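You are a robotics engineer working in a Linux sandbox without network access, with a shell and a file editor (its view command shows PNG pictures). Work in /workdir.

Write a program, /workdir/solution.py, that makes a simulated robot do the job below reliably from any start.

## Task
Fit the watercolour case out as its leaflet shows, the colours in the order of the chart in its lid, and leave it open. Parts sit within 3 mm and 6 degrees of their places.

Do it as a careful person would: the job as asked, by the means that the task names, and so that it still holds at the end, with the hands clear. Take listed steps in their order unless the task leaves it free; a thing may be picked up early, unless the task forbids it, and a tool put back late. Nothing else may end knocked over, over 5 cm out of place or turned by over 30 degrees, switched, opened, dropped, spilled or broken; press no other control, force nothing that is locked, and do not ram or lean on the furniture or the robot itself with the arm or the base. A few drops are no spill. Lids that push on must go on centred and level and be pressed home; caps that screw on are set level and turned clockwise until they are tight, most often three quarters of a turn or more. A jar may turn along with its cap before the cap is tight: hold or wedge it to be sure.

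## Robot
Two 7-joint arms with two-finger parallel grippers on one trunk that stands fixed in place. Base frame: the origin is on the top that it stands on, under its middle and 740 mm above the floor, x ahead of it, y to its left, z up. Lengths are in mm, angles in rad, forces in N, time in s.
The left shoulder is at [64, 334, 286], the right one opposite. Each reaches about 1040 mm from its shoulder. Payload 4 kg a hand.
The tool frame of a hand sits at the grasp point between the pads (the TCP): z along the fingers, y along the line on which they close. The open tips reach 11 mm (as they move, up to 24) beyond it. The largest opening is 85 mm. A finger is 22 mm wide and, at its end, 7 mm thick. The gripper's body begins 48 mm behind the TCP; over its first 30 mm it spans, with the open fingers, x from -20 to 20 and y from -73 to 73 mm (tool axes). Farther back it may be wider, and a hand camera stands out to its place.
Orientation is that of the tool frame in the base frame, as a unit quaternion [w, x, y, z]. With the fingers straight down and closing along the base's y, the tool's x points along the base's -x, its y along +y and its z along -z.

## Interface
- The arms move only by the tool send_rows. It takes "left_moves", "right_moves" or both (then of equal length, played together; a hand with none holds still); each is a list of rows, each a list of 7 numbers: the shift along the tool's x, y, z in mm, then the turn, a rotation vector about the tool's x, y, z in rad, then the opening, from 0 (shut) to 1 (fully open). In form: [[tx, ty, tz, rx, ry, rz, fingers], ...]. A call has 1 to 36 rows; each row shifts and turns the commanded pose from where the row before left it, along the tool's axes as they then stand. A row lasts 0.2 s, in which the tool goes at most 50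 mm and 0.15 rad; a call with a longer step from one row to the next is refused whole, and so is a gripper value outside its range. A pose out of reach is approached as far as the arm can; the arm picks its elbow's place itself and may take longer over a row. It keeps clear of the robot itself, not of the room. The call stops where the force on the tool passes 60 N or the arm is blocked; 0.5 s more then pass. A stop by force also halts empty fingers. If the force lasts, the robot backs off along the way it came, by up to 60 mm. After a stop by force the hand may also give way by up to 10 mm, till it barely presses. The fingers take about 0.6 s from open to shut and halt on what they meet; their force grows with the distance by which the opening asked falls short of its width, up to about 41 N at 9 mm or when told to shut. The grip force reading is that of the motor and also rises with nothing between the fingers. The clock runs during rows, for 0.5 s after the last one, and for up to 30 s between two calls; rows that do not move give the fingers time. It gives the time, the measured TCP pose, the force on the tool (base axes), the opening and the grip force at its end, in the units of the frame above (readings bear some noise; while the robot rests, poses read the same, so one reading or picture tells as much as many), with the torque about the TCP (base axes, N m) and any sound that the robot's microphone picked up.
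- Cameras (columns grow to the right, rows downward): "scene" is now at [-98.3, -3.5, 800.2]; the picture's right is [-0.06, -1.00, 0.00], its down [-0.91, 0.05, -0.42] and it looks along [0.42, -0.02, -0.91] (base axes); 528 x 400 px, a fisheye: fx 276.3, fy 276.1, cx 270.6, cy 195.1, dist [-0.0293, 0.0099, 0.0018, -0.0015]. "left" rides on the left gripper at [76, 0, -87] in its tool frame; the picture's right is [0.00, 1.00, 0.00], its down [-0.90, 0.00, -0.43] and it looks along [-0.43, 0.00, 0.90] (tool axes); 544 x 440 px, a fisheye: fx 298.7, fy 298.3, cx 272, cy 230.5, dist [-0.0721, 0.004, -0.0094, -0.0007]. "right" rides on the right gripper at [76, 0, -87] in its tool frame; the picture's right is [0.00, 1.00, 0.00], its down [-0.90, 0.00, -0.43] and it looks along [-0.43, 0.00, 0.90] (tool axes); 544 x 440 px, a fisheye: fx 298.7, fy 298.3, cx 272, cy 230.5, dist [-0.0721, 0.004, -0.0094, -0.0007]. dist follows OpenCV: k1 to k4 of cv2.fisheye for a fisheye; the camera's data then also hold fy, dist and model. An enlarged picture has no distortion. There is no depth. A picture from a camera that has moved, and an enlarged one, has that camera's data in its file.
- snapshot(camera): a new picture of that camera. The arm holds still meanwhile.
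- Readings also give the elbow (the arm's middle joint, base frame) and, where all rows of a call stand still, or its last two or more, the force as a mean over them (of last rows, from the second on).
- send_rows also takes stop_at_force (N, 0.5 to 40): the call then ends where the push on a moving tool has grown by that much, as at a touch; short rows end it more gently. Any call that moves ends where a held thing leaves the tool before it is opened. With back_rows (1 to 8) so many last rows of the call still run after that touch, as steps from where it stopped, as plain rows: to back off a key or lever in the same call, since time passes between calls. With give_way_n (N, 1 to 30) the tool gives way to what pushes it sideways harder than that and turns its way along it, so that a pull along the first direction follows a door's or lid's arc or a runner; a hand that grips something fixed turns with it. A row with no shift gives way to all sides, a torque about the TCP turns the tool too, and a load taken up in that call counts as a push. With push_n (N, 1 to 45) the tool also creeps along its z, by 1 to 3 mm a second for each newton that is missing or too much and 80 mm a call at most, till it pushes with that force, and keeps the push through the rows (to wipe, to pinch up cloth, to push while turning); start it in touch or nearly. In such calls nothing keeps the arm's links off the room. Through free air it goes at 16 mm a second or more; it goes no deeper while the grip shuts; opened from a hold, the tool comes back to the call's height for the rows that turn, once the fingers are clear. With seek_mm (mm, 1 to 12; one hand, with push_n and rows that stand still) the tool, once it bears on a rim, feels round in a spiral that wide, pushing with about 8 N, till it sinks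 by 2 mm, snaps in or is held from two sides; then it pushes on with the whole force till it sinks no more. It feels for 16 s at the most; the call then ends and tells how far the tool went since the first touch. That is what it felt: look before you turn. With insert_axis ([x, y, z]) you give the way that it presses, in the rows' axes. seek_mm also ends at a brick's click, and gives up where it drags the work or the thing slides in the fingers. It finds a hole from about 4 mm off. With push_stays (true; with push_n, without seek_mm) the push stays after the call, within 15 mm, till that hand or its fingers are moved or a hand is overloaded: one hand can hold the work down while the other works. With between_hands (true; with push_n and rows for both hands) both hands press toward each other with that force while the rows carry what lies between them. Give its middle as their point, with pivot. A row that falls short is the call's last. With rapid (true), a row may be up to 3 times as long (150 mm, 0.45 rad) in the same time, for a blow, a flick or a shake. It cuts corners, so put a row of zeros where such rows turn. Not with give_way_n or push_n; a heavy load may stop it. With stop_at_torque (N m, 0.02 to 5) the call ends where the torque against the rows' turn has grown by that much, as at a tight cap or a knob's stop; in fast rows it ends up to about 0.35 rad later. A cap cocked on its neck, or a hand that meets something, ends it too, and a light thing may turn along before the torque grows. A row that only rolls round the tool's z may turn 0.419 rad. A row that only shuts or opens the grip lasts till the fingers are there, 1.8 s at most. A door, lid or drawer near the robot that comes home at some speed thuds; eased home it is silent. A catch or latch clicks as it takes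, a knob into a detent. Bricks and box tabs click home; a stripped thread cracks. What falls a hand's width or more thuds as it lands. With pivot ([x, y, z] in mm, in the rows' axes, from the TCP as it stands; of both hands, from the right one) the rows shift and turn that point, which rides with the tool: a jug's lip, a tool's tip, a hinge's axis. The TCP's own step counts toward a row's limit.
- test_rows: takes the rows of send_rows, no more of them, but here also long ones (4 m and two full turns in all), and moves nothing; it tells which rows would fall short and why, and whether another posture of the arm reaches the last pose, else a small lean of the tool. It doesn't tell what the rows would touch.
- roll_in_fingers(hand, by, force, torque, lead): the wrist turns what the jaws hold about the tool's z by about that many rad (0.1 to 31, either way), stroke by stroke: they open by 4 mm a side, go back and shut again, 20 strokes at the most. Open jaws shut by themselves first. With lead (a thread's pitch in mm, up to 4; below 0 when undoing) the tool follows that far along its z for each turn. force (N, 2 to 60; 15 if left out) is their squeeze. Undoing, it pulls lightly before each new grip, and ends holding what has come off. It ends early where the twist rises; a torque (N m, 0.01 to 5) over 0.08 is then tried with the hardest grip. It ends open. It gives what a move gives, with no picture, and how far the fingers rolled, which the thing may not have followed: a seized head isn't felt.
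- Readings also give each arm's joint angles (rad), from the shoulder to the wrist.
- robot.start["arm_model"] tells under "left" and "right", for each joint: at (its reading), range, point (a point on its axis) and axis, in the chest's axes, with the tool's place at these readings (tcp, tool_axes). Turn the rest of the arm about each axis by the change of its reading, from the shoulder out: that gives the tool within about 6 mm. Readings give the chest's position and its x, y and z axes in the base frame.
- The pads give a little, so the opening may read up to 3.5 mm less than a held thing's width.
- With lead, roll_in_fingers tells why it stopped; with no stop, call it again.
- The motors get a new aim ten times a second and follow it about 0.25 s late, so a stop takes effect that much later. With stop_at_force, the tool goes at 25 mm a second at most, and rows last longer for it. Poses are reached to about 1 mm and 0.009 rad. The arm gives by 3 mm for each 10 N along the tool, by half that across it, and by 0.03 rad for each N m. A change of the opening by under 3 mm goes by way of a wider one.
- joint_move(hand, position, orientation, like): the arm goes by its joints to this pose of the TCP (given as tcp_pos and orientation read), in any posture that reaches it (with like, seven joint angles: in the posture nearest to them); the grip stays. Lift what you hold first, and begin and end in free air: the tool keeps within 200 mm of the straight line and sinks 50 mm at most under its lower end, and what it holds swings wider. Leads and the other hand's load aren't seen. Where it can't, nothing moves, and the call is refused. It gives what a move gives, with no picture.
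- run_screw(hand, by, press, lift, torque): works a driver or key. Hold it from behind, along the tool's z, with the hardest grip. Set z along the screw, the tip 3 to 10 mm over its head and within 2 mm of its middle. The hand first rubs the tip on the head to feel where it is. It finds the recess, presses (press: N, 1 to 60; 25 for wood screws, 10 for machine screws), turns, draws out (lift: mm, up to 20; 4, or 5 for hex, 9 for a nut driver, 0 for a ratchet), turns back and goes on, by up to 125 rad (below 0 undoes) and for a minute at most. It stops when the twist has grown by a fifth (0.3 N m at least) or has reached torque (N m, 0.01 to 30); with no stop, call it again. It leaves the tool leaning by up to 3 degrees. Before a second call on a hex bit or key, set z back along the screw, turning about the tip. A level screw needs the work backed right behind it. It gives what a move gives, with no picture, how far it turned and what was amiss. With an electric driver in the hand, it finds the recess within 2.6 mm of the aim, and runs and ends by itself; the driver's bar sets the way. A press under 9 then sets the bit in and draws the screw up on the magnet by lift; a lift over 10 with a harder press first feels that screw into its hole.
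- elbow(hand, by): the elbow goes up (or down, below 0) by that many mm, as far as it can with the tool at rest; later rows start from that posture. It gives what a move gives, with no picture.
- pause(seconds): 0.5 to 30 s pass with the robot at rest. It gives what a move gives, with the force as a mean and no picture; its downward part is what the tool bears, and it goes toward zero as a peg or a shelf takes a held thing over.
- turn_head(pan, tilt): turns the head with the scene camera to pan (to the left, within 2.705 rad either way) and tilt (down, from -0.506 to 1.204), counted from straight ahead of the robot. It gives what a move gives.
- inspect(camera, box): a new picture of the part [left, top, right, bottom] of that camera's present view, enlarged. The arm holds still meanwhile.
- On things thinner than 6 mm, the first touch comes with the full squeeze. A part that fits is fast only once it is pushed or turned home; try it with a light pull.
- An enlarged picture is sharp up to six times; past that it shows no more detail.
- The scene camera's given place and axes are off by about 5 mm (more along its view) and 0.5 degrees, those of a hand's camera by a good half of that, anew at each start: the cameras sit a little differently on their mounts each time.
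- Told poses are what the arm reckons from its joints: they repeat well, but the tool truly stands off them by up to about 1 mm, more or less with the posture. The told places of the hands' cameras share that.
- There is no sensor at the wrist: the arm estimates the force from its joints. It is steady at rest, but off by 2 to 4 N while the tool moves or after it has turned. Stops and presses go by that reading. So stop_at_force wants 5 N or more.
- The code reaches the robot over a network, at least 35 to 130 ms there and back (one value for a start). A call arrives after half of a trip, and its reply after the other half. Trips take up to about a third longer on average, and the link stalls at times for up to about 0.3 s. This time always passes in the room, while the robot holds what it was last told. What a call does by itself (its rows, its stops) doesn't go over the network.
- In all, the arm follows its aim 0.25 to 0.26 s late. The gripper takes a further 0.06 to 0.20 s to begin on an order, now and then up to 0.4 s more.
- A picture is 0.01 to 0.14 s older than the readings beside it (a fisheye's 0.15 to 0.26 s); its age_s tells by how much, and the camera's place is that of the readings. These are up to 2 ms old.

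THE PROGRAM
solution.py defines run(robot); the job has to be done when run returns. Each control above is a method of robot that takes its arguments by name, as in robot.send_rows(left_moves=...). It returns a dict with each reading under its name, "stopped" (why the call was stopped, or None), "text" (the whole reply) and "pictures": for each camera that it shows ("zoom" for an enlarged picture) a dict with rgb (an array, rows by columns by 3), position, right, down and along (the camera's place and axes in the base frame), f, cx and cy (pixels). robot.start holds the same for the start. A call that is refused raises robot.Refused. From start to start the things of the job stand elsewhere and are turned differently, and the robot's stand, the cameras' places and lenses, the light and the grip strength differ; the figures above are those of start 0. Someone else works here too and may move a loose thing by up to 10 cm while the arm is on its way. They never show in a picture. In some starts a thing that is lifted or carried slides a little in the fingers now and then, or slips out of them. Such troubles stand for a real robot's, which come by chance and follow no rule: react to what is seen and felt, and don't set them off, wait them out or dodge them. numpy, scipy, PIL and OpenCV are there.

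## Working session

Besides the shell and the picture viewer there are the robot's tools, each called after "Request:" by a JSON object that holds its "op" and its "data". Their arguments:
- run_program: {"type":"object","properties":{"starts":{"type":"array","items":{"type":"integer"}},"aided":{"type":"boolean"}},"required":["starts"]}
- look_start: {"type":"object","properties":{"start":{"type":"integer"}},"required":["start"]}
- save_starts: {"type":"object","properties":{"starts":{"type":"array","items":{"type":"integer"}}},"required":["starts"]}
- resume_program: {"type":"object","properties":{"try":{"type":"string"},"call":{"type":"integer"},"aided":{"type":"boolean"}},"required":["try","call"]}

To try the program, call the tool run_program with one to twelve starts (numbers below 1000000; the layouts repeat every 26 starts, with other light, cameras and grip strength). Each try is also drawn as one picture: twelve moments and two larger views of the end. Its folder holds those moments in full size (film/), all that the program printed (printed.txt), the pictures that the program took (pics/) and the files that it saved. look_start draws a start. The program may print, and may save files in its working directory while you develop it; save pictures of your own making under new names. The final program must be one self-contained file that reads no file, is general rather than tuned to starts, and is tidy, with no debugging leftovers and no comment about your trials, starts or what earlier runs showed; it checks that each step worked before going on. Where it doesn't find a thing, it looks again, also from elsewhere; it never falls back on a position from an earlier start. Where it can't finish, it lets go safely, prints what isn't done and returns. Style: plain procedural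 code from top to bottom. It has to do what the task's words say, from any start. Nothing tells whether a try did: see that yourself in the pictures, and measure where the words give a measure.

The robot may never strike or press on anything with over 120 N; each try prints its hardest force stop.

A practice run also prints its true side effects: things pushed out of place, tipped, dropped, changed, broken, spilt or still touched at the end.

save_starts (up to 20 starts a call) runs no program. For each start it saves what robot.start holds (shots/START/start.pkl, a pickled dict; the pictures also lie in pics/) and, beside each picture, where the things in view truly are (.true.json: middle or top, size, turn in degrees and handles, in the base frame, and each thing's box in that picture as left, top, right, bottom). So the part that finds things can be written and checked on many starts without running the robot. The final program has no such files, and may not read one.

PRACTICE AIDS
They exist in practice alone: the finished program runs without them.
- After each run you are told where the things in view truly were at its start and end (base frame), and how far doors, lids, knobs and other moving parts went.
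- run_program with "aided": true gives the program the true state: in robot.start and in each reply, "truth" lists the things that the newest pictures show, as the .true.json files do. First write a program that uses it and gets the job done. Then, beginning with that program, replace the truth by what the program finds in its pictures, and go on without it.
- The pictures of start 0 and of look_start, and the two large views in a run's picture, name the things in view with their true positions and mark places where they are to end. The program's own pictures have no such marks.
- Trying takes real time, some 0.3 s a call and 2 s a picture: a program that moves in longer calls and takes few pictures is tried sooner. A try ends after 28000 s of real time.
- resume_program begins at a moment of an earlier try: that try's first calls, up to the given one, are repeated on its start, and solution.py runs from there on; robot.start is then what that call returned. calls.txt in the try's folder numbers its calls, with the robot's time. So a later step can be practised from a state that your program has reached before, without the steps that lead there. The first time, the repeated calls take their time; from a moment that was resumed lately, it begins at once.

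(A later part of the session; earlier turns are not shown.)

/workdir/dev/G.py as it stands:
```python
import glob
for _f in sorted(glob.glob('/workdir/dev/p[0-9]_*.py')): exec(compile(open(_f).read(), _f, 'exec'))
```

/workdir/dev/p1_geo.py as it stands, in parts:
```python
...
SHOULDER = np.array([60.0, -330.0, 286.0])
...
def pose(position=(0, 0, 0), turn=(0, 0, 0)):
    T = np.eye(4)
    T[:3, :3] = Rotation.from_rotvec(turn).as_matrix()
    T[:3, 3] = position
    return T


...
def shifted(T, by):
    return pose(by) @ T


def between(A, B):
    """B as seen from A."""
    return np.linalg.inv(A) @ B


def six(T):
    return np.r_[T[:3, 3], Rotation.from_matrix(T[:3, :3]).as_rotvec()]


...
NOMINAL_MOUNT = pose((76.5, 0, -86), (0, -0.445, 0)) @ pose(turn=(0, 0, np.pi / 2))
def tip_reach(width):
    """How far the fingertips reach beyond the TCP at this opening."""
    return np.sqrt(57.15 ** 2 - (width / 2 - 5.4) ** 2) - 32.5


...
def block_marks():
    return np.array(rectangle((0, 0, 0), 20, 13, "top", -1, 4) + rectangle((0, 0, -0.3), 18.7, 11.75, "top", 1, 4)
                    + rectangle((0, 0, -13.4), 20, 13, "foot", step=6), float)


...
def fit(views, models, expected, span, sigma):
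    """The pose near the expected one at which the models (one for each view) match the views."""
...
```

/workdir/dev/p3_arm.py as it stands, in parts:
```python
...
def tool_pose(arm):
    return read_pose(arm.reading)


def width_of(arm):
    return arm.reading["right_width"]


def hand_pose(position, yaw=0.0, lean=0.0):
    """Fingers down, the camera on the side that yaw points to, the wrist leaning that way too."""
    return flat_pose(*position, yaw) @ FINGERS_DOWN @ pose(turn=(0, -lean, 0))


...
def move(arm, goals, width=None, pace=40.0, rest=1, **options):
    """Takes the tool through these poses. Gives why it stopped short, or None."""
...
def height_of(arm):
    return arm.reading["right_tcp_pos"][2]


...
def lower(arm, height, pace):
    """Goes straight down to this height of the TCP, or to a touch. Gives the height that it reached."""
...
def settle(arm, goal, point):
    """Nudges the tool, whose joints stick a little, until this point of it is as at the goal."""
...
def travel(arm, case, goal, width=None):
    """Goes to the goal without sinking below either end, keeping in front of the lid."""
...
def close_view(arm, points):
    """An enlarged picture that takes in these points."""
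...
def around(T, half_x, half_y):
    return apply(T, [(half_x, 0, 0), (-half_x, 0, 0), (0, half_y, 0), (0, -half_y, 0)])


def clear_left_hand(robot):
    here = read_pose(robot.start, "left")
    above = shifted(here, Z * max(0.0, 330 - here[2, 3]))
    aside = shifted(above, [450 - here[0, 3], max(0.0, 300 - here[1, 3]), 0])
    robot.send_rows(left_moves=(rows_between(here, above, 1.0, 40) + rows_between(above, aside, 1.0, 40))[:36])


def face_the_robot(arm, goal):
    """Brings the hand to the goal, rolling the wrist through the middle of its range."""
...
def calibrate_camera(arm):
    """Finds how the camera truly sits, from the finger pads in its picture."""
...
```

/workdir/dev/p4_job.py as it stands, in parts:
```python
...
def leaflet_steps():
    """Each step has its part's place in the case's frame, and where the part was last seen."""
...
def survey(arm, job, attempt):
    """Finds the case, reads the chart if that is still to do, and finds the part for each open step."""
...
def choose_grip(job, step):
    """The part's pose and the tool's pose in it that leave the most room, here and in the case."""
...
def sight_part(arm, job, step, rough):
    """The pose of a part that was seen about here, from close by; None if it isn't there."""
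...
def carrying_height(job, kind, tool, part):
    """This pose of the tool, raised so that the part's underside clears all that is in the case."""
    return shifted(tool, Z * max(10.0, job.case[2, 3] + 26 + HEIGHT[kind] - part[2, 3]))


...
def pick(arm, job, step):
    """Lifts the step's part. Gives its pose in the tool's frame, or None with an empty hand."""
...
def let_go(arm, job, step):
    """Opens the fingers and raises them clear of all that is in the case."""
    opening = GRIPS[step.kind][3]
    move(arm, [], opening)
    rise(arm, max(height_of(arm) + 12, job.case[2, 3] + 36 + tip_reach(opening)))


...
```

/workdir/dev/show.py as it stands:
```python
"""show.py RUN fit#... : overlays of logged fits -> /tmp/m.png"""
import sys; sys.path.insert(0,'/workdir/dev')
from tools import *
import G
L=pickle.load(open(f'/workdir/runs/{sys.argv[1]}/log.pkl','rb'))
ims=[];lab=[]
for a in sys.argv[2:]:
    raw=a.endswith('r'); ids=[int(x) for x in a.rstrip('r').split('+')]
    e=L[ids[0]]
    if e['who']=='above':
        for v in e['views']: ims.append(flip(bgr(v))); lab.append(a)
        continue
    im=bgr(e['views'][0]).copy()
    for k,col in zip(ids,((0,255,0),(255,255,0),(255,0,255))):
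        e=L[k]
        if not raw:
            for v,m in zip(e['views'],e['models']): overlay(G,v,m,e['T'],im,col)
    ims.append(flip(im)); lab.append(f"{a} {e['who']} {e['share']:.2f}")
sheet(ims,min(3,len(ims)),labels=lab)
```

```bash
cd /workdir/runs/015_start0 && grep -E "grip yaw|BIAS|FEEL|sits_in|sight_held|lowered|  place" trace.txt | awk '/grip yaw/{n=0} /lowered/{n++; if(n<3) next} {print}' | cut -c1-330 | head -90; grep -m2 -A3 seek calls.txt | cut -c1-300
```

```text
the rail by the hinge grip yaw 0 lean 0.1
   fit#5 sight_held share 0.86 d [ 0.04  0.02  0.27  0.05  0.12 -0.02]
  place [ 277.71 -358.6    25.74    0.06    0.  ]
   BIAS [-0.78 -0.91  0.  ]
   lowered to 30.5 short by 9.0
   FEEL ["right joints allow a turn about the tool's z of: [4.363, -4.363]", 'the right tool went since the first touch: [-2.8, 2.7, -7.0]', 'stopped in row 1 (right hand): it sank and bears again, or is held from two sides; the commanded pose is now the measured one']
  place [ 275.   -357.42   25.75    0.02    0.  ]
   fit#8 sits_in_place share 0.90 d [ 0.36  0.2   0.19  0.06 -0.14  0.21]
the front rail grip yaw 0 lean 0.07
   fit#10 sight_held share 0.79 d [ 0.31  0.09  0.32 -0.04  0.13  0.07]
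  place [ 352.12 -356.83   26.05   -0.13    0.  ]
   BIAS [-0.15  1.19  0.  ]
   lowered to 30.7 short by 9.0
   FEEL ["right joints allow a turn about the tool's z of: [4.538, -4.189]", 'the right tool went since the first touch: [-4.2, 1.3, -3.0]']
   fit#12 sight_held share 0.75 d [ 0.08 -0.    0.03 -0.05  0.12 -0.03]
  place [ 348.2  -355.11   26.01    0.18    0.  ]
   BIAS [1.16 0.31 0.  ]
   lowered to 41.6 short by 0.1
   lowered to 30.6 short by 8.9
   FEEL ["right joints allow a turn about the tool's z of: [4.363, -4.189]", 'the right tool went since the first touch: [-2.5, 1.3, -7.0]', 'stopped in row 1 (right hand): it sank and bears again, or is held from two sides; the commanded pose is now the measured one']
  place [ 347.16 -352.34   25.63    0.4     0.  ]
   fit#15 sits_in_place share 0.89 d [ 0.35 -0.62  0.23  0.1  -0.2   0.15]
colour 1 of the chart grip yaw -4 lean 0.07
   fit#17 sight_held share 0.89 d [ 0.02  0.27 -0.09 -0.05  0.04 -0.13]
  place [ 270.95 -406.94   33.76    0.54    0.  ]
   BIAS [1.19 0.12 0.  ]
   lowered to 48.9 short by 2.0
  place [ 271.81 -406.96   33.82    0.61    0.  ]
   fit#22 sits_in_place share 0.98 d [ 0.98  0.18  0.86  0.27 -0.71 -0.03]
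colour 2 of the chart grip yaw 7 lean 0.1
   fit#24 sight_held share 0.90 d [-0.16  0.02  1.49  0.11  0.51 -0.04]
  place [ 271.57 -371.32   33.68    0.7     0.  ]
   BIAS [ 0.46 -1.11  0.  ]
   lowered to 47.3 short by 4.8
   FEEL ["right joints allow a turn about the tool's z of: [4.712, -4.363]", 'the right tool went since the first touch: [0.1, 0.4, -1.3]']
  place [ 271.78 -371.47   33.96   -0.1     0.  ]
   fit#29 sits_in_place share 0.99 d [ 0.34 -0.24  0.51  0.21 -0.52 -0.4 ]
colour 3 of the chart grip yaw -4 lean 0.1
   fit#31 sight_held share 0.91 d [ 0.06  0.07 -0.25  0.07 -0.11  0.07]
  place [ 271.82 -335.22   33.7    -0.03    0.  ]
   BIAS [ 1.02 -0.63  0.  ]
   lowered to 49.2 short by 2.6
  place [ 272.47 -335.37   34.31   -0.25    0.  ]
   fit#36 sits_in_place share 0.99 d [ 0.84 -0.15  0.54  0.16 -0.26  0.08]
colour 4 of the chart grip yaw -4 lean 0.1
   fit#38 sight_held share 0.90 d [0.47 0.07 0.04 0.03 0.15 0.02]
  place [ 272.52 -299.45   34.21   -0.24    0.  ]
   BIAS [-0.94 -0.74  0.  ]
   lowered to 49.8 short by 2.1
  place [ 272.35 -302.     33.77   -0.22    0.  ]
   fit#43 sits_in_place share 0.98 d [ 0.34  0.49  0.86  0.08 -0.52 -0.09]
colour 5 of the chart grip yaw 7 lean 0.07
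   fit#45 sight_held share 0.86 d [ 0.14  0.22 -0.18  0.06 -0.27 -0.09]
  place [ 348.82 -410.21   33.82   -0.1     0.  ]
   BIAS [-0.16 -1.19  0.  ]
   lowered to 48.9 short by 1.9
  place [ 348.38 -410.79   33.44   -0.17    0.  ]
   fit#50 sits_in_place share 0.96 d [ 0.93 -0.8   1.05  0.11 -0.43 -0.19]
colour 6 of the chart grip yaw -4 lean 0.07
   fit#52 sight_held share 0.86 d [ 0.34  0.17  0.06 -0.05 -0.04 -0.09]
  place [ 349.05 -374.71   33.51   -0.32    0.  ]
   BIAS [-1.16 -0.32  0.  ]
   lowered to 48.9 short by 3.4
  place [ 348.2  -376.44   34.09   -0.6     0.  ]
   fit#57 sits_in_place share 0.97 d [-0.06  0.45  0.52  0.18 -0.15  0.08]
colour 7 of the chart grip yaw -4 lean 0.07
   fit#59 sight_held share 0.89 d [ 0.08  0.13  0.04 -0.01  0.22 -0.55]
  place [ 348.85 -340.57   34.05   -0.63    0.  ]
   BIAS [ 1.1  -0.48  0.  ]
   lowered to 49.5 short by 8.6
   FEEL ["right joints allow a turn about the tool's z of: [4.363, -4.363]", 'the right tool went since the first touch: [-3.0, -1.4, -6.4]', 'stopped in row 1 (right hand): it sank and bears again, or is held from two sides; the commanded pose is now the measured one']
  place [ 347.4  -344.85   33.82   -1.34    0.  ]
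   fit#64 sits_in_place share 0.92 d [ 0.7   0.57  0.73  0.01 -0.53 -0.03]
colour 8 of the chart grip yaw 7 lean 0.07
   fit#66 sight_held share 0.88 d [ 0.42 -0.01 -0.1   0.02 -0.02 -0.4 ]
  place [ 348.82 -307.97   33.8    -1.32    0.  ]
   BIAS [ 0.48 -1.1   0.  ]
   lowered to 49.7 short by 2.6
  place [ 348.94 -308.21   33.28   -1.39    0.  ]
   fit#71 sits_in_place share 0.92 d [ 0.83 -1.2   0.94  0.15 -0.59 -0.12]
the dipper grip yaw 0 lean 0.07
   fit#73 sight_held share 0.84 d [-0.31  0.08  0.08  0.32  0.87  0.  ]
  place [ 274.89 -251.84   41.05   -1.44    0.  ]
   BIAS [1.2  0.02 0.  ]
   lowered to 50.5 short by 6.9
   FEEL ["right joints allow a turn about the tool's z of: [4.189, -4.887]", 'the right tool went since the first touch: [-3.1, 0.7, -6.7]', 'stopped in row 1 (right hand): it sank and bears again, or is held from two sides; the commanded pose is now the measured one']
  place [ 274.55 -251.54   40.79   -1.05    0.  ]
   fit#76 sits_in_place share 0.75 d [-1.04  0.37 -0.61  0.84  0.83  0.  ]
the well grip yaw 90 lean 0.07
   fit#78 sight_held share 0.82 d [-0.55 -0.16 -0.38 -0.01 -0.01 -0.  ]
```

```bash
cd /workdir/runs/015_start0 && awk '/colour 2 of/{p=1} /colour 3 of/{p=0} p' trace.txt | cut -c1-170 | sed -n 8,30p; awk '/the well/{p=1} p' trace.txt | grep -vE "^   move" | cut -c1-200; cd ../../dev; python3 show.py 015_start0 22r 24r 29r 36r 78+79 81
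```

```text
   fit#24 sight_held share 0.90 d [-0.16  0.02  1.49  0.11  0.51 -0.04]
   fit#25 sight_place share 0.78 d [-0.15 -0.23 -0.02  0.17 -0.02  0.09]
   fit#26 sight_place share 0.84 d [0.37 0.22 0.04 0.05 0.01 0.35]
  place [ 271.57 -371.32   33.68    0.7     0.  ]
   BIAS [ 0.46 -1.11  0.  ]
   move lower t 136.3 stopped None guard tcp [ 274.6 -372.9   58.6] F [ 0.3 -1.8  0.7] w 25.5 []
   lowered to 58.3 short by 0.3
   settle [ 0.03 -0.63 -0.3 ] 0.0021 F [ 0.5 -2.5 -0.8]
   move lower t 142.6 stopped stopped in row 9 (right hand): the force on the tool changed by as muc guard tcp [ 273.8 -372.    52.1] F [-0.4  0.7  2.4] w 25.5 []
   lowered to 47.3 short by 4.8
   move feel_in t 159.8 stopped None guard tcp [ 274.3 -371.6   50.4] F [-1.8 -1.6  9.2] w 25.5 []
   FEEL ["right joints allow a turn about the tool's z of: [4.712, -4.363]", 'the right tool went since the first touch: [0.1, 0.4, -1.3]']
   move let_go t 161.3 stopped None  tcp [ 274.  -371.7   50.6] F [-2.3  2.  -0.1] w 29.7 []
  set_in True
   fit#27 sight_place share 0.72 d [ 0.98 -0.84  0.5   0.18 -0.   -0.82]
   fit#28 sight_place share 0.79 d [ 0.27  0.38 -0.04  0.03 -0.01  0.37]
  place [ 271.78 -371.47   33.96   -0.1     0.  ]
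   fit#29 sits_in_place share 0.99 d [ 0.34 -0.24  0.51  0.21 -0.52 -0.4 ]
  sits True
the well grip yaw 90 lean 0.07
   fit#77 sight_part share 0.89 d [-1.09 -0.02 -0.12  0.   -0.01  0.  ]
  part [ 231.19 -159.5    26.88   90.01    0.01]
   settle [0.32 0.22 0.37] 0.0 F [-0.5  3.5  1.4]
   lowered to 39.1 short by -0.1
   fit#78 sight_held share 0.82 d [-0.55 -0.16 -0.38 -0.01 -0.01 -0.  ]
   fit#79 sight_place share 0.96 d [-0.48 -0.49 -1.47  0.05  0.05 -0.23]
  place [ 346.18 -253.49   31.35   88.73    0.  ]
   BIAS [ 0.75 -0.94  0.  ]
   lowered to 53.0 short by -0.4
   settle [-0.04 -0.17  0.45] -0.0029 F [-0.2 -0.3 -0.2]
   lowered to 42.0 short by 3.3
  set_in True
   fit#80 sight_place share 0.85 d [-0.18  0.23 -0.3   0.07  0.01 -0.08]
  place [ 346.12 -253.32   31.14   88.65    0.  ]
   fit#81 sits_in_place share 0.90 d [ 0.11 -0.61  1.22 -0.31  0.23 -0.  ]
  sits True
the brush grip yaw -91 lean 0.07
   fit#82 sight_part share 0.79 d [-0.07  0.28 -0.57  0.   -0.09  0.75]
  part [ 236.07 -545.13   22.43   90.13    0.09]
   settle [0.21 0.07 0.04] -0.0008 F [-0.1 -0.1  0.6]
   lowered to 42.9 short by 0.1
   fit#83 sight_held share 0.85 d [-0.24 -0.05  0.74  0.    0.47 -0.46]
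   fit#84 sight_place share 0.69 d [ 1.13 -0.7   1.19  0.01  0.17  0.17]
  place [ 309.68 -362.19   30.32   88.82    0.  ]
   BIAS [1.17 0.25 0.  ]
   lowered to 61.1 short by 0.3
   settle [0.09 0.22 0.04] -0.0036 F [ 1.6 -0.6  0.6]
   lowered to 48.1 short by 3.9
  set_in True
   fit#85 sight_place share 0.69 d [ 1.83  0.67 -1.04  0.09  0.07  0.61]
  place [ 311.84 -361.58   29.24   89.43    0.  ]
   fit#86 sits_in_place share 0.81 d [-0.    0.94  2.45  0.02  0.04 -0.3 ]
  sits True
```

View /tmp/m.png

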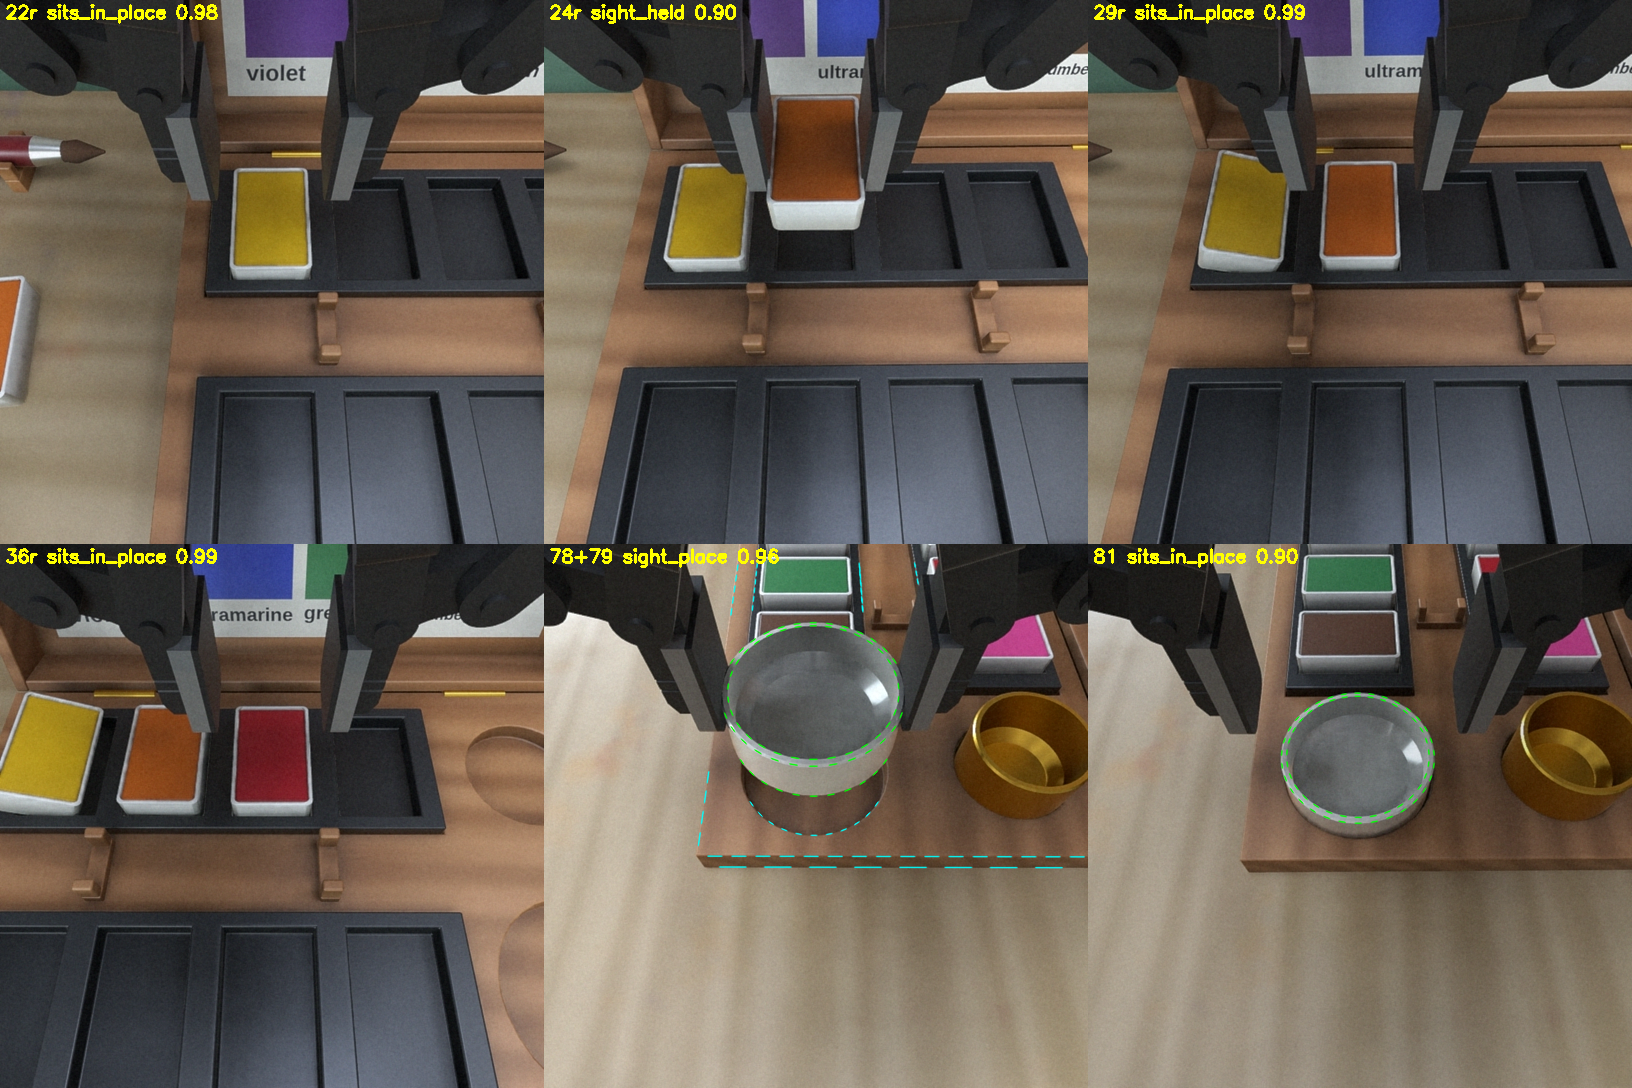

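```bash
cd /workdir/dev && grep -n "" ../runs/015_start0/calls.txt | sed -n 52,72p | cut -c1-150; cat > ../solution.py <<'E'
def run(robot):
    r = robot.start
    print('start', r['right_width'], r['right_tcp_pos'])
    def go(w, move=False):
        nonlocal r
        t = r['clock']
        r = robot.send_rows(right_moves=[[0.01 if move else 0, 0, 0, 0, 0, 0, w / 85]])
        print(w, 'moving' if move else '', 'took', round(r['clock'] - t, 2), 'width', r['right_width'], r['right_finger_force'])
    for w in (30, 16, 28, 16, 27.5, 16, 29, 16, 34, 35.5, 41, 39.5, 16):
        go(w)
    for w in (28, 16, 27.5, 16, 34, 35.5, 35.5):
        go(w, True)
E
```

```text
52:52 93.2 s send_rows
53:53 94.2 s send_rows
54:54 95.8 s send_rows
55:55 95.8 s inspect
56:56 99.2 s send_rows
57:57 99.3 s inspect
58:58 100.8 s send_rows
59:59 101.5 s send_rows
60:60 102.3 s send_rows
61:61 103.9 s send_rows
62:62 105.0 s send_rows
63:63 106.5 s send_rows
64:64 109.9 s send_rows
65:65 110.0 s inspect
66:66 111.2 s send_rows
67:67 113.0 s send_rows
68:68 113.8 s send_rows
69:69 116.2 s send_rows
70:70 117.0 s send_rows
71:71 118.5 s send_rows
72:72 119.9 s send_rows
```

Request:
{"op": "resume_program", "data": {"try": "015_start0", "call": 62}}

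```text
start 0: the program ran to its end; ended at 128 s after 20 calls; force stops 0; side effects: none; picture: runs/016_start0/film.png
truly, at the start (base frame, mm): pan rail middle [466.0, -425.0, 15.0], turned 90.0 degrees; pan rail middle [466.0, -235.0, 15.0], turned 90.0 degrees; watercolour block middle [391.0, -80.0, 17.0], turned 90.0 degrees; watercolour block middle [311.0, -500.0, 17.0], turned 96.0 degrees; watercolour block middle [311.0, -160.0, 17.0], turned 85.0 degrees; watercolour block middle [391.0, -580.0, 17.0], turned 88.0 degrees; watercolour block middle [311.0, -580.0, 17.0], turned 97.0 degrees; watercolour block middle [391.0, -160.0, 17.0], turned 86.0 degrees; watercolour block middle [391.0, -500.0, 17.0], turned 86.0 degrees; watercolour block middle [311.0, -80.0, 17.0], turned 97.0 degrees; mixing well middle [231.0, -160.0, 18.0], turned 90.0 degrees; brass dipper middle [231.0, -80.0, 22.0], turned 90.0 degrees; travel brush middle [236.0, -545.0, 23.0], turned 90.0 degrees; painting t-shirt middle [362.0, -774.0, 38.0], its own corners (two of the hem, then the upper outer ends) [[370.0, -854.0, 6.0], [359.0, -782.0, 5.0], [460.0, -725.0, 5.0], [286.0, -829.0, 5.0]], the middle of its top edge [386.0, -686.0, 12.0], 20% lying open; basket middle [371.0, -778.0, 35.0], turned 0.0 degrees; paint box board middle [351.0, -330.0, 13.0], turned 90.0 degrees
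truly, at the end (base frame, mm): pan rail middle [270.0, -353.0, 21.0], turned 91.0 degrees; pan rail middle [347.0, -353.0, 21.0], turned 90.0 degrees; watercolour block middle [391.0, -80.0, 17.0], turned 90.0 degrees; watercolour block middle [311.0, -500.0, 17.0], turned 96.0 degrees; watercolour block middle [311.0, -160.0, 17.0], turned 85.0 degrees; watercolour block middle [391.0, -580.0, 17.0], turned 88.0 degrees; watercolour block middle [311.0, -580.0, 17.0], turned 97.0 degrees; watercolour block middle [391.0, -160.0, 17.0], turned 86.0 degrees; watercolour block middle [391.0, -500.0, 17.0], turned 86.0 degrees; watercolour block middle [311.0, -80.0, 17.0], turned 97.0 degrees; mixing well middle [231.0, -160.0, 18.0], turned 90.0 degrees; brass dipper middle [231.0, -80.0, 22.0], turned 90.0 degrees; travel brush middle [236.0, -545.0, 23.0], turned 90.0 degrees; empty paint tube middle [261.0, 98.0, 45.0], turned 90.0 degrees; paint box board middle [351.0, -330.0, 13.0], turned 90.0 degrees; watercolour case middle [308.0, -324.0, 22.0], turned 90.0 degrees
truly, parts that move: watercolour case lid turns from 0 (shut) to 105 (open) degrees: 105 at the start, 105 to 105 on the way, 105 at the end
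start 26.1 [393.6, -79.3, 40.7]
30  took 1.5 width 29.7 0.0
16  took 1.2 width 26.1 36.4
28  took 1.3 width 27.6 0.1
16  took 1.0 width 26.1 36.6
27.5  took 1.3 width 27.6 0.1
16  took 1.0 width 26.1 36.8
29  took 1.3 width 28.8 0.1
16  took 1.0 width 26.1 36.6
34  took 1.2 width 33.6 0.0
35.5  took 1.3 width 36.0 0.0
41  took 1.0 width 41.1 0.0
39.5  took 1.4 width 39.9 0.0
16  took 1.2 width 26.1 36.0
28 moving took 1.3 width 27.6 0.0
16 moving took 1.0 width 26.1 36.0
27.5 moving took 1.3 width 27.6 0.0
16 moving took 0.9 width 25.5 37.1
34 moving took 1.0 width 33.6 0.1
35.5 moving took 1.4 width 35.7 0.0
35.5 moving took 0.8 width 35.7 0.0
```

```bash
cd /workdir/dev && cat > tail_gap.py <<'E'

def run(robot):
    np.set_printoptions(suppress=True, precision=2)
    arm = SimpleNamespace(robot=robot, reading=robot.start, opening=1.0, mount=NOMINAL_MOUNT)
    job = SimpleNamespace(steps=leaflet_steps(), case=None, swatches=None)
    clear_left_hand(robot)
    face_the_robot(arm, hand_pose((SHOULDER[0] + 270, SHOULDER[1] - 165, 240)))
    calibrate_camera(arm)
    survey(arm, job, 0)
    a, b = job.steps[2], job.steps[7]
    rough, grip = choose_grip(job, b)
    travel(arm, job.case, carrying_height(job, 'block', rough @ grip, rough), 32)
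    B = sight_part(arm, job, b, rough)
    held = pick(arm, job, a)
    A = B @ pose((0, 34.5, 0)); tool = A @ np.linalg.inv(held)
    move(arm, [carrying_height(job, 'block', tool, A)])
    move(arm, [shifted(tool, 17 * Z)]); settle(arm, shifted(tool, 17 * Z), 25 * Z)
    lower(arm, tool[2, 3] + 0.3, 3)
    def gap():
        v = close_view(arm, around(B @ pose((0, 17, 0)), 40, 40))
        TA = fit([v], [block_marks()], A, (2, 2, 1, 0, 0, .05), (2, 2, .3, .003, .003, .05))[0]
        TB = fit([v], [block_marks()], B @ pose((0, -1, 0)), (2, 3, 1, 0, 0, .05), (2, 2, .3, .003, .003, .05))[0]
        return six(between(tool_pose(arm), TB))[1].round(2), six(between(tool_pose(arm), TA))[1].round(2), round(tool_pose(arm)[2, 3] - tip_reach(26) - TB[2, 3], 1)
    print('before', gap())
    for w in (30, 29.3, 28.5, 27.5, 31, 32, 34):
        t = arm.reading['clock']
        move(arm, [], w); t = arm.reading['clock'] - t; now = width_of(arm)
        move(arm, [], 16)
        print(w, round(t, 1), now, gap())
    let_go(arm, job, a)
E
cat p[0-9]_*.py tail_gap.py > ../solution.py
```

```text
(no output)
```

Request:
{"op": "run_program", "data": {"starts": [0]}}

```text
start 0: the program ran to its end; ended at 62 s after 51 calls; force stops 0; side effects: none; picture: runs/017_start0/film.png
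truly, at the start (base frame, mm): pan rail middle [466.0, -425.0, 15.0], turned 90.0 degrees; pan rail middle [466.0, -235.0, 15.0], turned 90.0 degrees; watercolour block middle [391.0, -80.0, 17.0], turned 90.0 degrees; watercolour block middle [311.0, -500.0, 17.0], turned 96.0 degrees; watercolour block middle [311.0, -160.0, 17.0], turned 85.0 degrees; watercolour block middle [391.0, -580.0, 17.0], turned 88.0 degrees; watercolour block middle [311.0, -580.0, 17.0], turned 97.0 degrees; watercolour block middle [391.0, -160.0, 17.0], turned 86.0 degrees; watercolour block middle [391.0, -500.0, 17.0], turned 86.0 degrees; watercolour block middle [311.0, -80.0, 17.0], turned 97.0 degrees; mixing well middle [231.0, -160.0, 18.0], turned 90.0 degrees; brass dipper middle [231.0, -80.0, 22.0], turned 90.0 degrees; travel brush middle [236.0, -545.0, 23.0], turned 90.0 degrees; painting t-shirt middle [362.0, -774.0, 38.0], its own corners (two of the hem, then the upper outer ends) [[370.0, -854.0, 6.0], [359.0, -782.0, 5.0], [460.0, -725.0, 5.0], [286.0, -829.0, 5.0]], the middle of its top edge [386.0, -686.0, 12.0], 20% lying open; basket middle [371.0, -778.0, 35.0], turned 0.0 degrees; paint box board middle [351.0, -330.0, 13.0], turned 90.0 degrees
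truly, at the end (base frame, mm): pan rail middle [466.0, -425.0, 15.0], turned 90.0 degrees; pan rail middle [466.0, -235.0, 15.0], turned 90.0 degrees; watercolour block middle [393.0, -126.0, 17.0], turned 86.0 degrees; watercolour block middle [311.0, -500.0, 17.0], turned 96.0 degrees; watercolour block middle [311.0, -160.0, 17.0], turned 85.0 degrees; watercolour block middle [391.0, -580.0, 17.0], turned 88.0 degrees; watercolour block middle [311.0, -580.0, 17.0], turned 97.0 degrees; watercolour block middle [390.0, -166.0, 17.0], turned 86.0 degrees; watercolour block middle [391.0, -500.0, 17.0], turned 86.0 degrees; watercolour block middle [311.0, -80.0, 17.0], turned 97.0 degrees; mixing well middle [231.0, -160.0, 18.0], turned 90.0 degrees; brass dipper middle [231.0, -80.0, 22.0], turned 90.0 degrees; travel brush middle [236.0, -545.0, 23.0], turned 90.0 degrees; paint box board middle [351.0, -330.0, 13.0], turned 90.0 degrees; watercolour case middle [316.0, -330.0, 22.0], turned 90.0 degrees; empty paint tube middle [261.0, 98.0, 45.0], turned 90.0 degrees
truly, parts that move: watercolour case lid turns from 0 (shut) to 105 (open) degrees: 105 at the start, 105 to 105 on the way, 105 at the end
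before (np.float64(34.63), np.float64(0.04), np.float64(-5.6))
30 1.2 29.7 (np.float64(35.88), np.float64(0.03), np.float64(-5.9))
29.3 1.4 29.7 (np.float64(38.87), np.float64(0.03), np.float64(-6.0))
28.5 1.4 28.8 (np.float64(37.08), np.float64(0.03), np.float64(-5.9))
27.5 1.5 27.6 (np.float64(37.1), np.float64(0.04), np.float64(-6.0))
31 1.3 30.9 (np.float64(37.12), np.float64(0.04), np.float64(-5.9))
32 1.6 31.5 (np.float64(40.29), np.float64(0.04), np.float64(-6.0))
34 2.1 33.6 (np.float64(37.06), np.float64(0.05), np.float64(-5.9))
```

```bash
cd /workdir/dev && python3 - <<'E'
s=open('tail_gap.py').read()
a=s.index("    def gap():")
s=s[:a]+'''    S = {'B': B}
    def gap():
        v = close_view(arm, around(S['B'] @ pose((0, 17, 0)), 40, 44))
        S['B'] = fit([v], [block_marks()], S['B'] @ pose((0, -3, 0)), (3, 6, 0, 0, 0, .12), (2, 4, .3, .003, .003, .1))[0]
        return float(six(between(tool_pose(arm), S['B']))[1].round(2))
    def rows(*spec):
        arm.reading = robot.send_rows(right_moves=[[0, 0, -dz, 0, 0, 0, w / 85] for dz, w in spec])
    tests = [[(0, 30)], [(0, 22), (0, 27.5)], [(0.5, 27.5)], [(0.3, 16), (0.3, 27.5), (0.3, 27.5)], [(0, 29.7)], [(0, 30)], 'stage', [(0, 28), (0, 28), (0,28)],
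             [(0, 16), (0, 20), (0, 24), (0, 28)], [(0, 30)], [(0, 30.5)], [(0, 29.3)]]
    for t in tests:
        for k in range(3):
            g = gap()
            if abs(g - 34.6) < 0.5 and abs(height_of(arm) - tool[2, 3] - 0.3) < 0.7: break
            goal = S['B'] @ pose((0, 34.6, 0)) @ np.linalg.inv(held); goal[2, 3] = tool[2, 3] + 0.3
            move(arm, [goal], pace=3)
        g = gap(); w0 = width_of(arm); c = arm.reading['clock']
        if t == 'stage':
            rows((0, 22)); rows((0, 27))
        else:
            rows(*t)
        c = arm.reading['clock'] - c; now = width_of(arm)
        move(arm, [], 16)
        print(t, 'w', w0, '->', now, 'took', round(c, 1), 'gap', g, '->', gap())
    let_go(arm, job, a)
'''
open('tail_gap.py','w').write(s)
E
cat p[0-9]_*.py tail_gap.py > ../solution.py
```

```text
(no output)
```

Request:
{"op": "run_program", "data": {"starts": [0]}}

```text
start 0: the program ran to its end; ended at 98 s after 122 calls; force stops 0; side effects: none; picture: runs/018_start0/film.png
truly, at the start (base frame, mm): pan rail middle [466.0, -425.0, 15.0], turned 90.0 degrees; pan rail middle [466.0, -235.0, 15.0], turned 90.0 degrees; watercolour block middle [391.0, -80.0, 17.0], turned 90.0 degrees; watercolour block middle [311.0, -500.0, 17.0], turned 96.0 degrees; watercolour block middle [311.0, -160.0, 17.0], turned 85.0 degrees; watercolour block middle [391.0, -580.0, 17.0], turned 88.0 degrees; watercolour block middle [311.0, -580.0, 17.0], turned 97.0 degrees; watercolour block middle [391.0, -160.0, 17.0], turned 86.0 degrees; watercolour block middle [391.0, -500.0, 17.0], turned 86.0 degrees; watercolour block middle [311.0, -80.0, 17.0], turned 97.0 degrees; mixing well middle [231.0, -160.0, 18.0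], turned 90.0 degrees; brass dipper middle [231.0, -80.0, 22.0], turned 90.0 degrees; travel brush middle [236.0, -545.0, 23.0], turned 90.0 degrees; painting t-shirt middle [362.0, -774.0, 38.0], its own corners (two of the hem, then the upper outer ends) [[370.0, -854.0, 6.0], [359.0, -782.0, 5.0], [460.0, -725.0, 5.0], [286.0, -829.0, 5.0]], the middle of its top edge [386.0, -686.0, 12.0], 20% lying open; basket middle [371.0, -778.0, 35.0], turned 0.0 degrees; paint box board middle [351.0, -330.0, 13.0], turned 90.0 degrees
truly, at the end (base frame, mm): pan rail middle [466.0, -425.0, 15.0], turned 90.0 degrees; pan rail middle [466.0, -235.0, 15.0], turned 90.0 degrees; watercolour block middle [389.0, -170.0, 17.0], turned 82.0 degrees; watercolour block middle [311.0, -500.0, 17.0], turned 96.0 degrees; watercolour block middle [311.0, -160.0, 17.0], turned 85.0 degrees; watercolour block middle [391.0, -580.0, 17.0], turned 88.0 degrees; watercolour block middle [311.0, -580.0, 17.0], turned 97.0 degrees; watercolour block middle [386.0, -206.0, 17.0], turned 84.0 degrees; watercolour block middle [391.0, -500.0, 17.0], turned 86.0 degrees; watercolour block middle [311.0, -80.0, 17.0], turned 97.0 degrees; mixing well middle [231.0, -160.0, 18.0], turned 90.0 degrees; brass dipper middle [231.0, -80.0, 22.0], turned 90.0 degrees; travel brush middle [236.0, -545.0, 23.0], turned 90.0 degrees; paint box board middle [351.0, -330.0, 13.0], turned 90.0 degrees; watercolour case middle [315.0, -332.0, 22.0], turned 89.0 degrees; watercolour case lid middle [203.0, -331.0, 89.0], turned to 105.0 degrees (shut 0.0, open 105.0)
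truly, parts that move: watercolour case lid turns from 0 (shut) to 105 (open) degrees: 105 at the start, 105 to 105 on the way, 105 at the end
[(0, 30)] w 26.1 -> 29.7 took 1.3 gap 34.55 -> 35.04
[(0, 22), (0, 27.5)] w 26.1 -> 27.9 took 1.5 gap 35.09 -> 40.35
[(0.5, 27.5)] w 26.1 -> 27.6 took 1.6 gap 34.27 -> 34.48
[(0.3, 16), (0.3, 27.5), (0.3, 27.5)] w 26.1 -> 27.9 took 1.8 gap 34.5 -> 36.77
[(0, 29.7)] w 26.1 -> 29.7 took 1.3 gap 35.08 -> 40.91
[(0, 30)] w 26.1 -> 29.7 took 1.2 gap 34.99 -> 35.33
stage w 26.1 -> 27.3 took 2.8 gap 34.28 -> 41.03
[(0, 28), (0, 28), (0, 28)] w 26.1 -> 27.6 took 1.5 gap 34.13 -> 41.37
[(0, 16), (0, 20), (0, 24), (0, 28)] w 26.1 -> 28.5 took 1.8 gap 35.09 -> 40.91
[(0, 30)] w 26.1 -> 29.7 took 1.3 gap 34.66 -> 35.45
[(0, 30.5)] w 26.1 -> 30.9 took 1.7 gap 34.43 -> 39.73
[(0, 29.3)] w 26.1 -> 29.7 took 1.2 gap 34.55 -> 35.48
```

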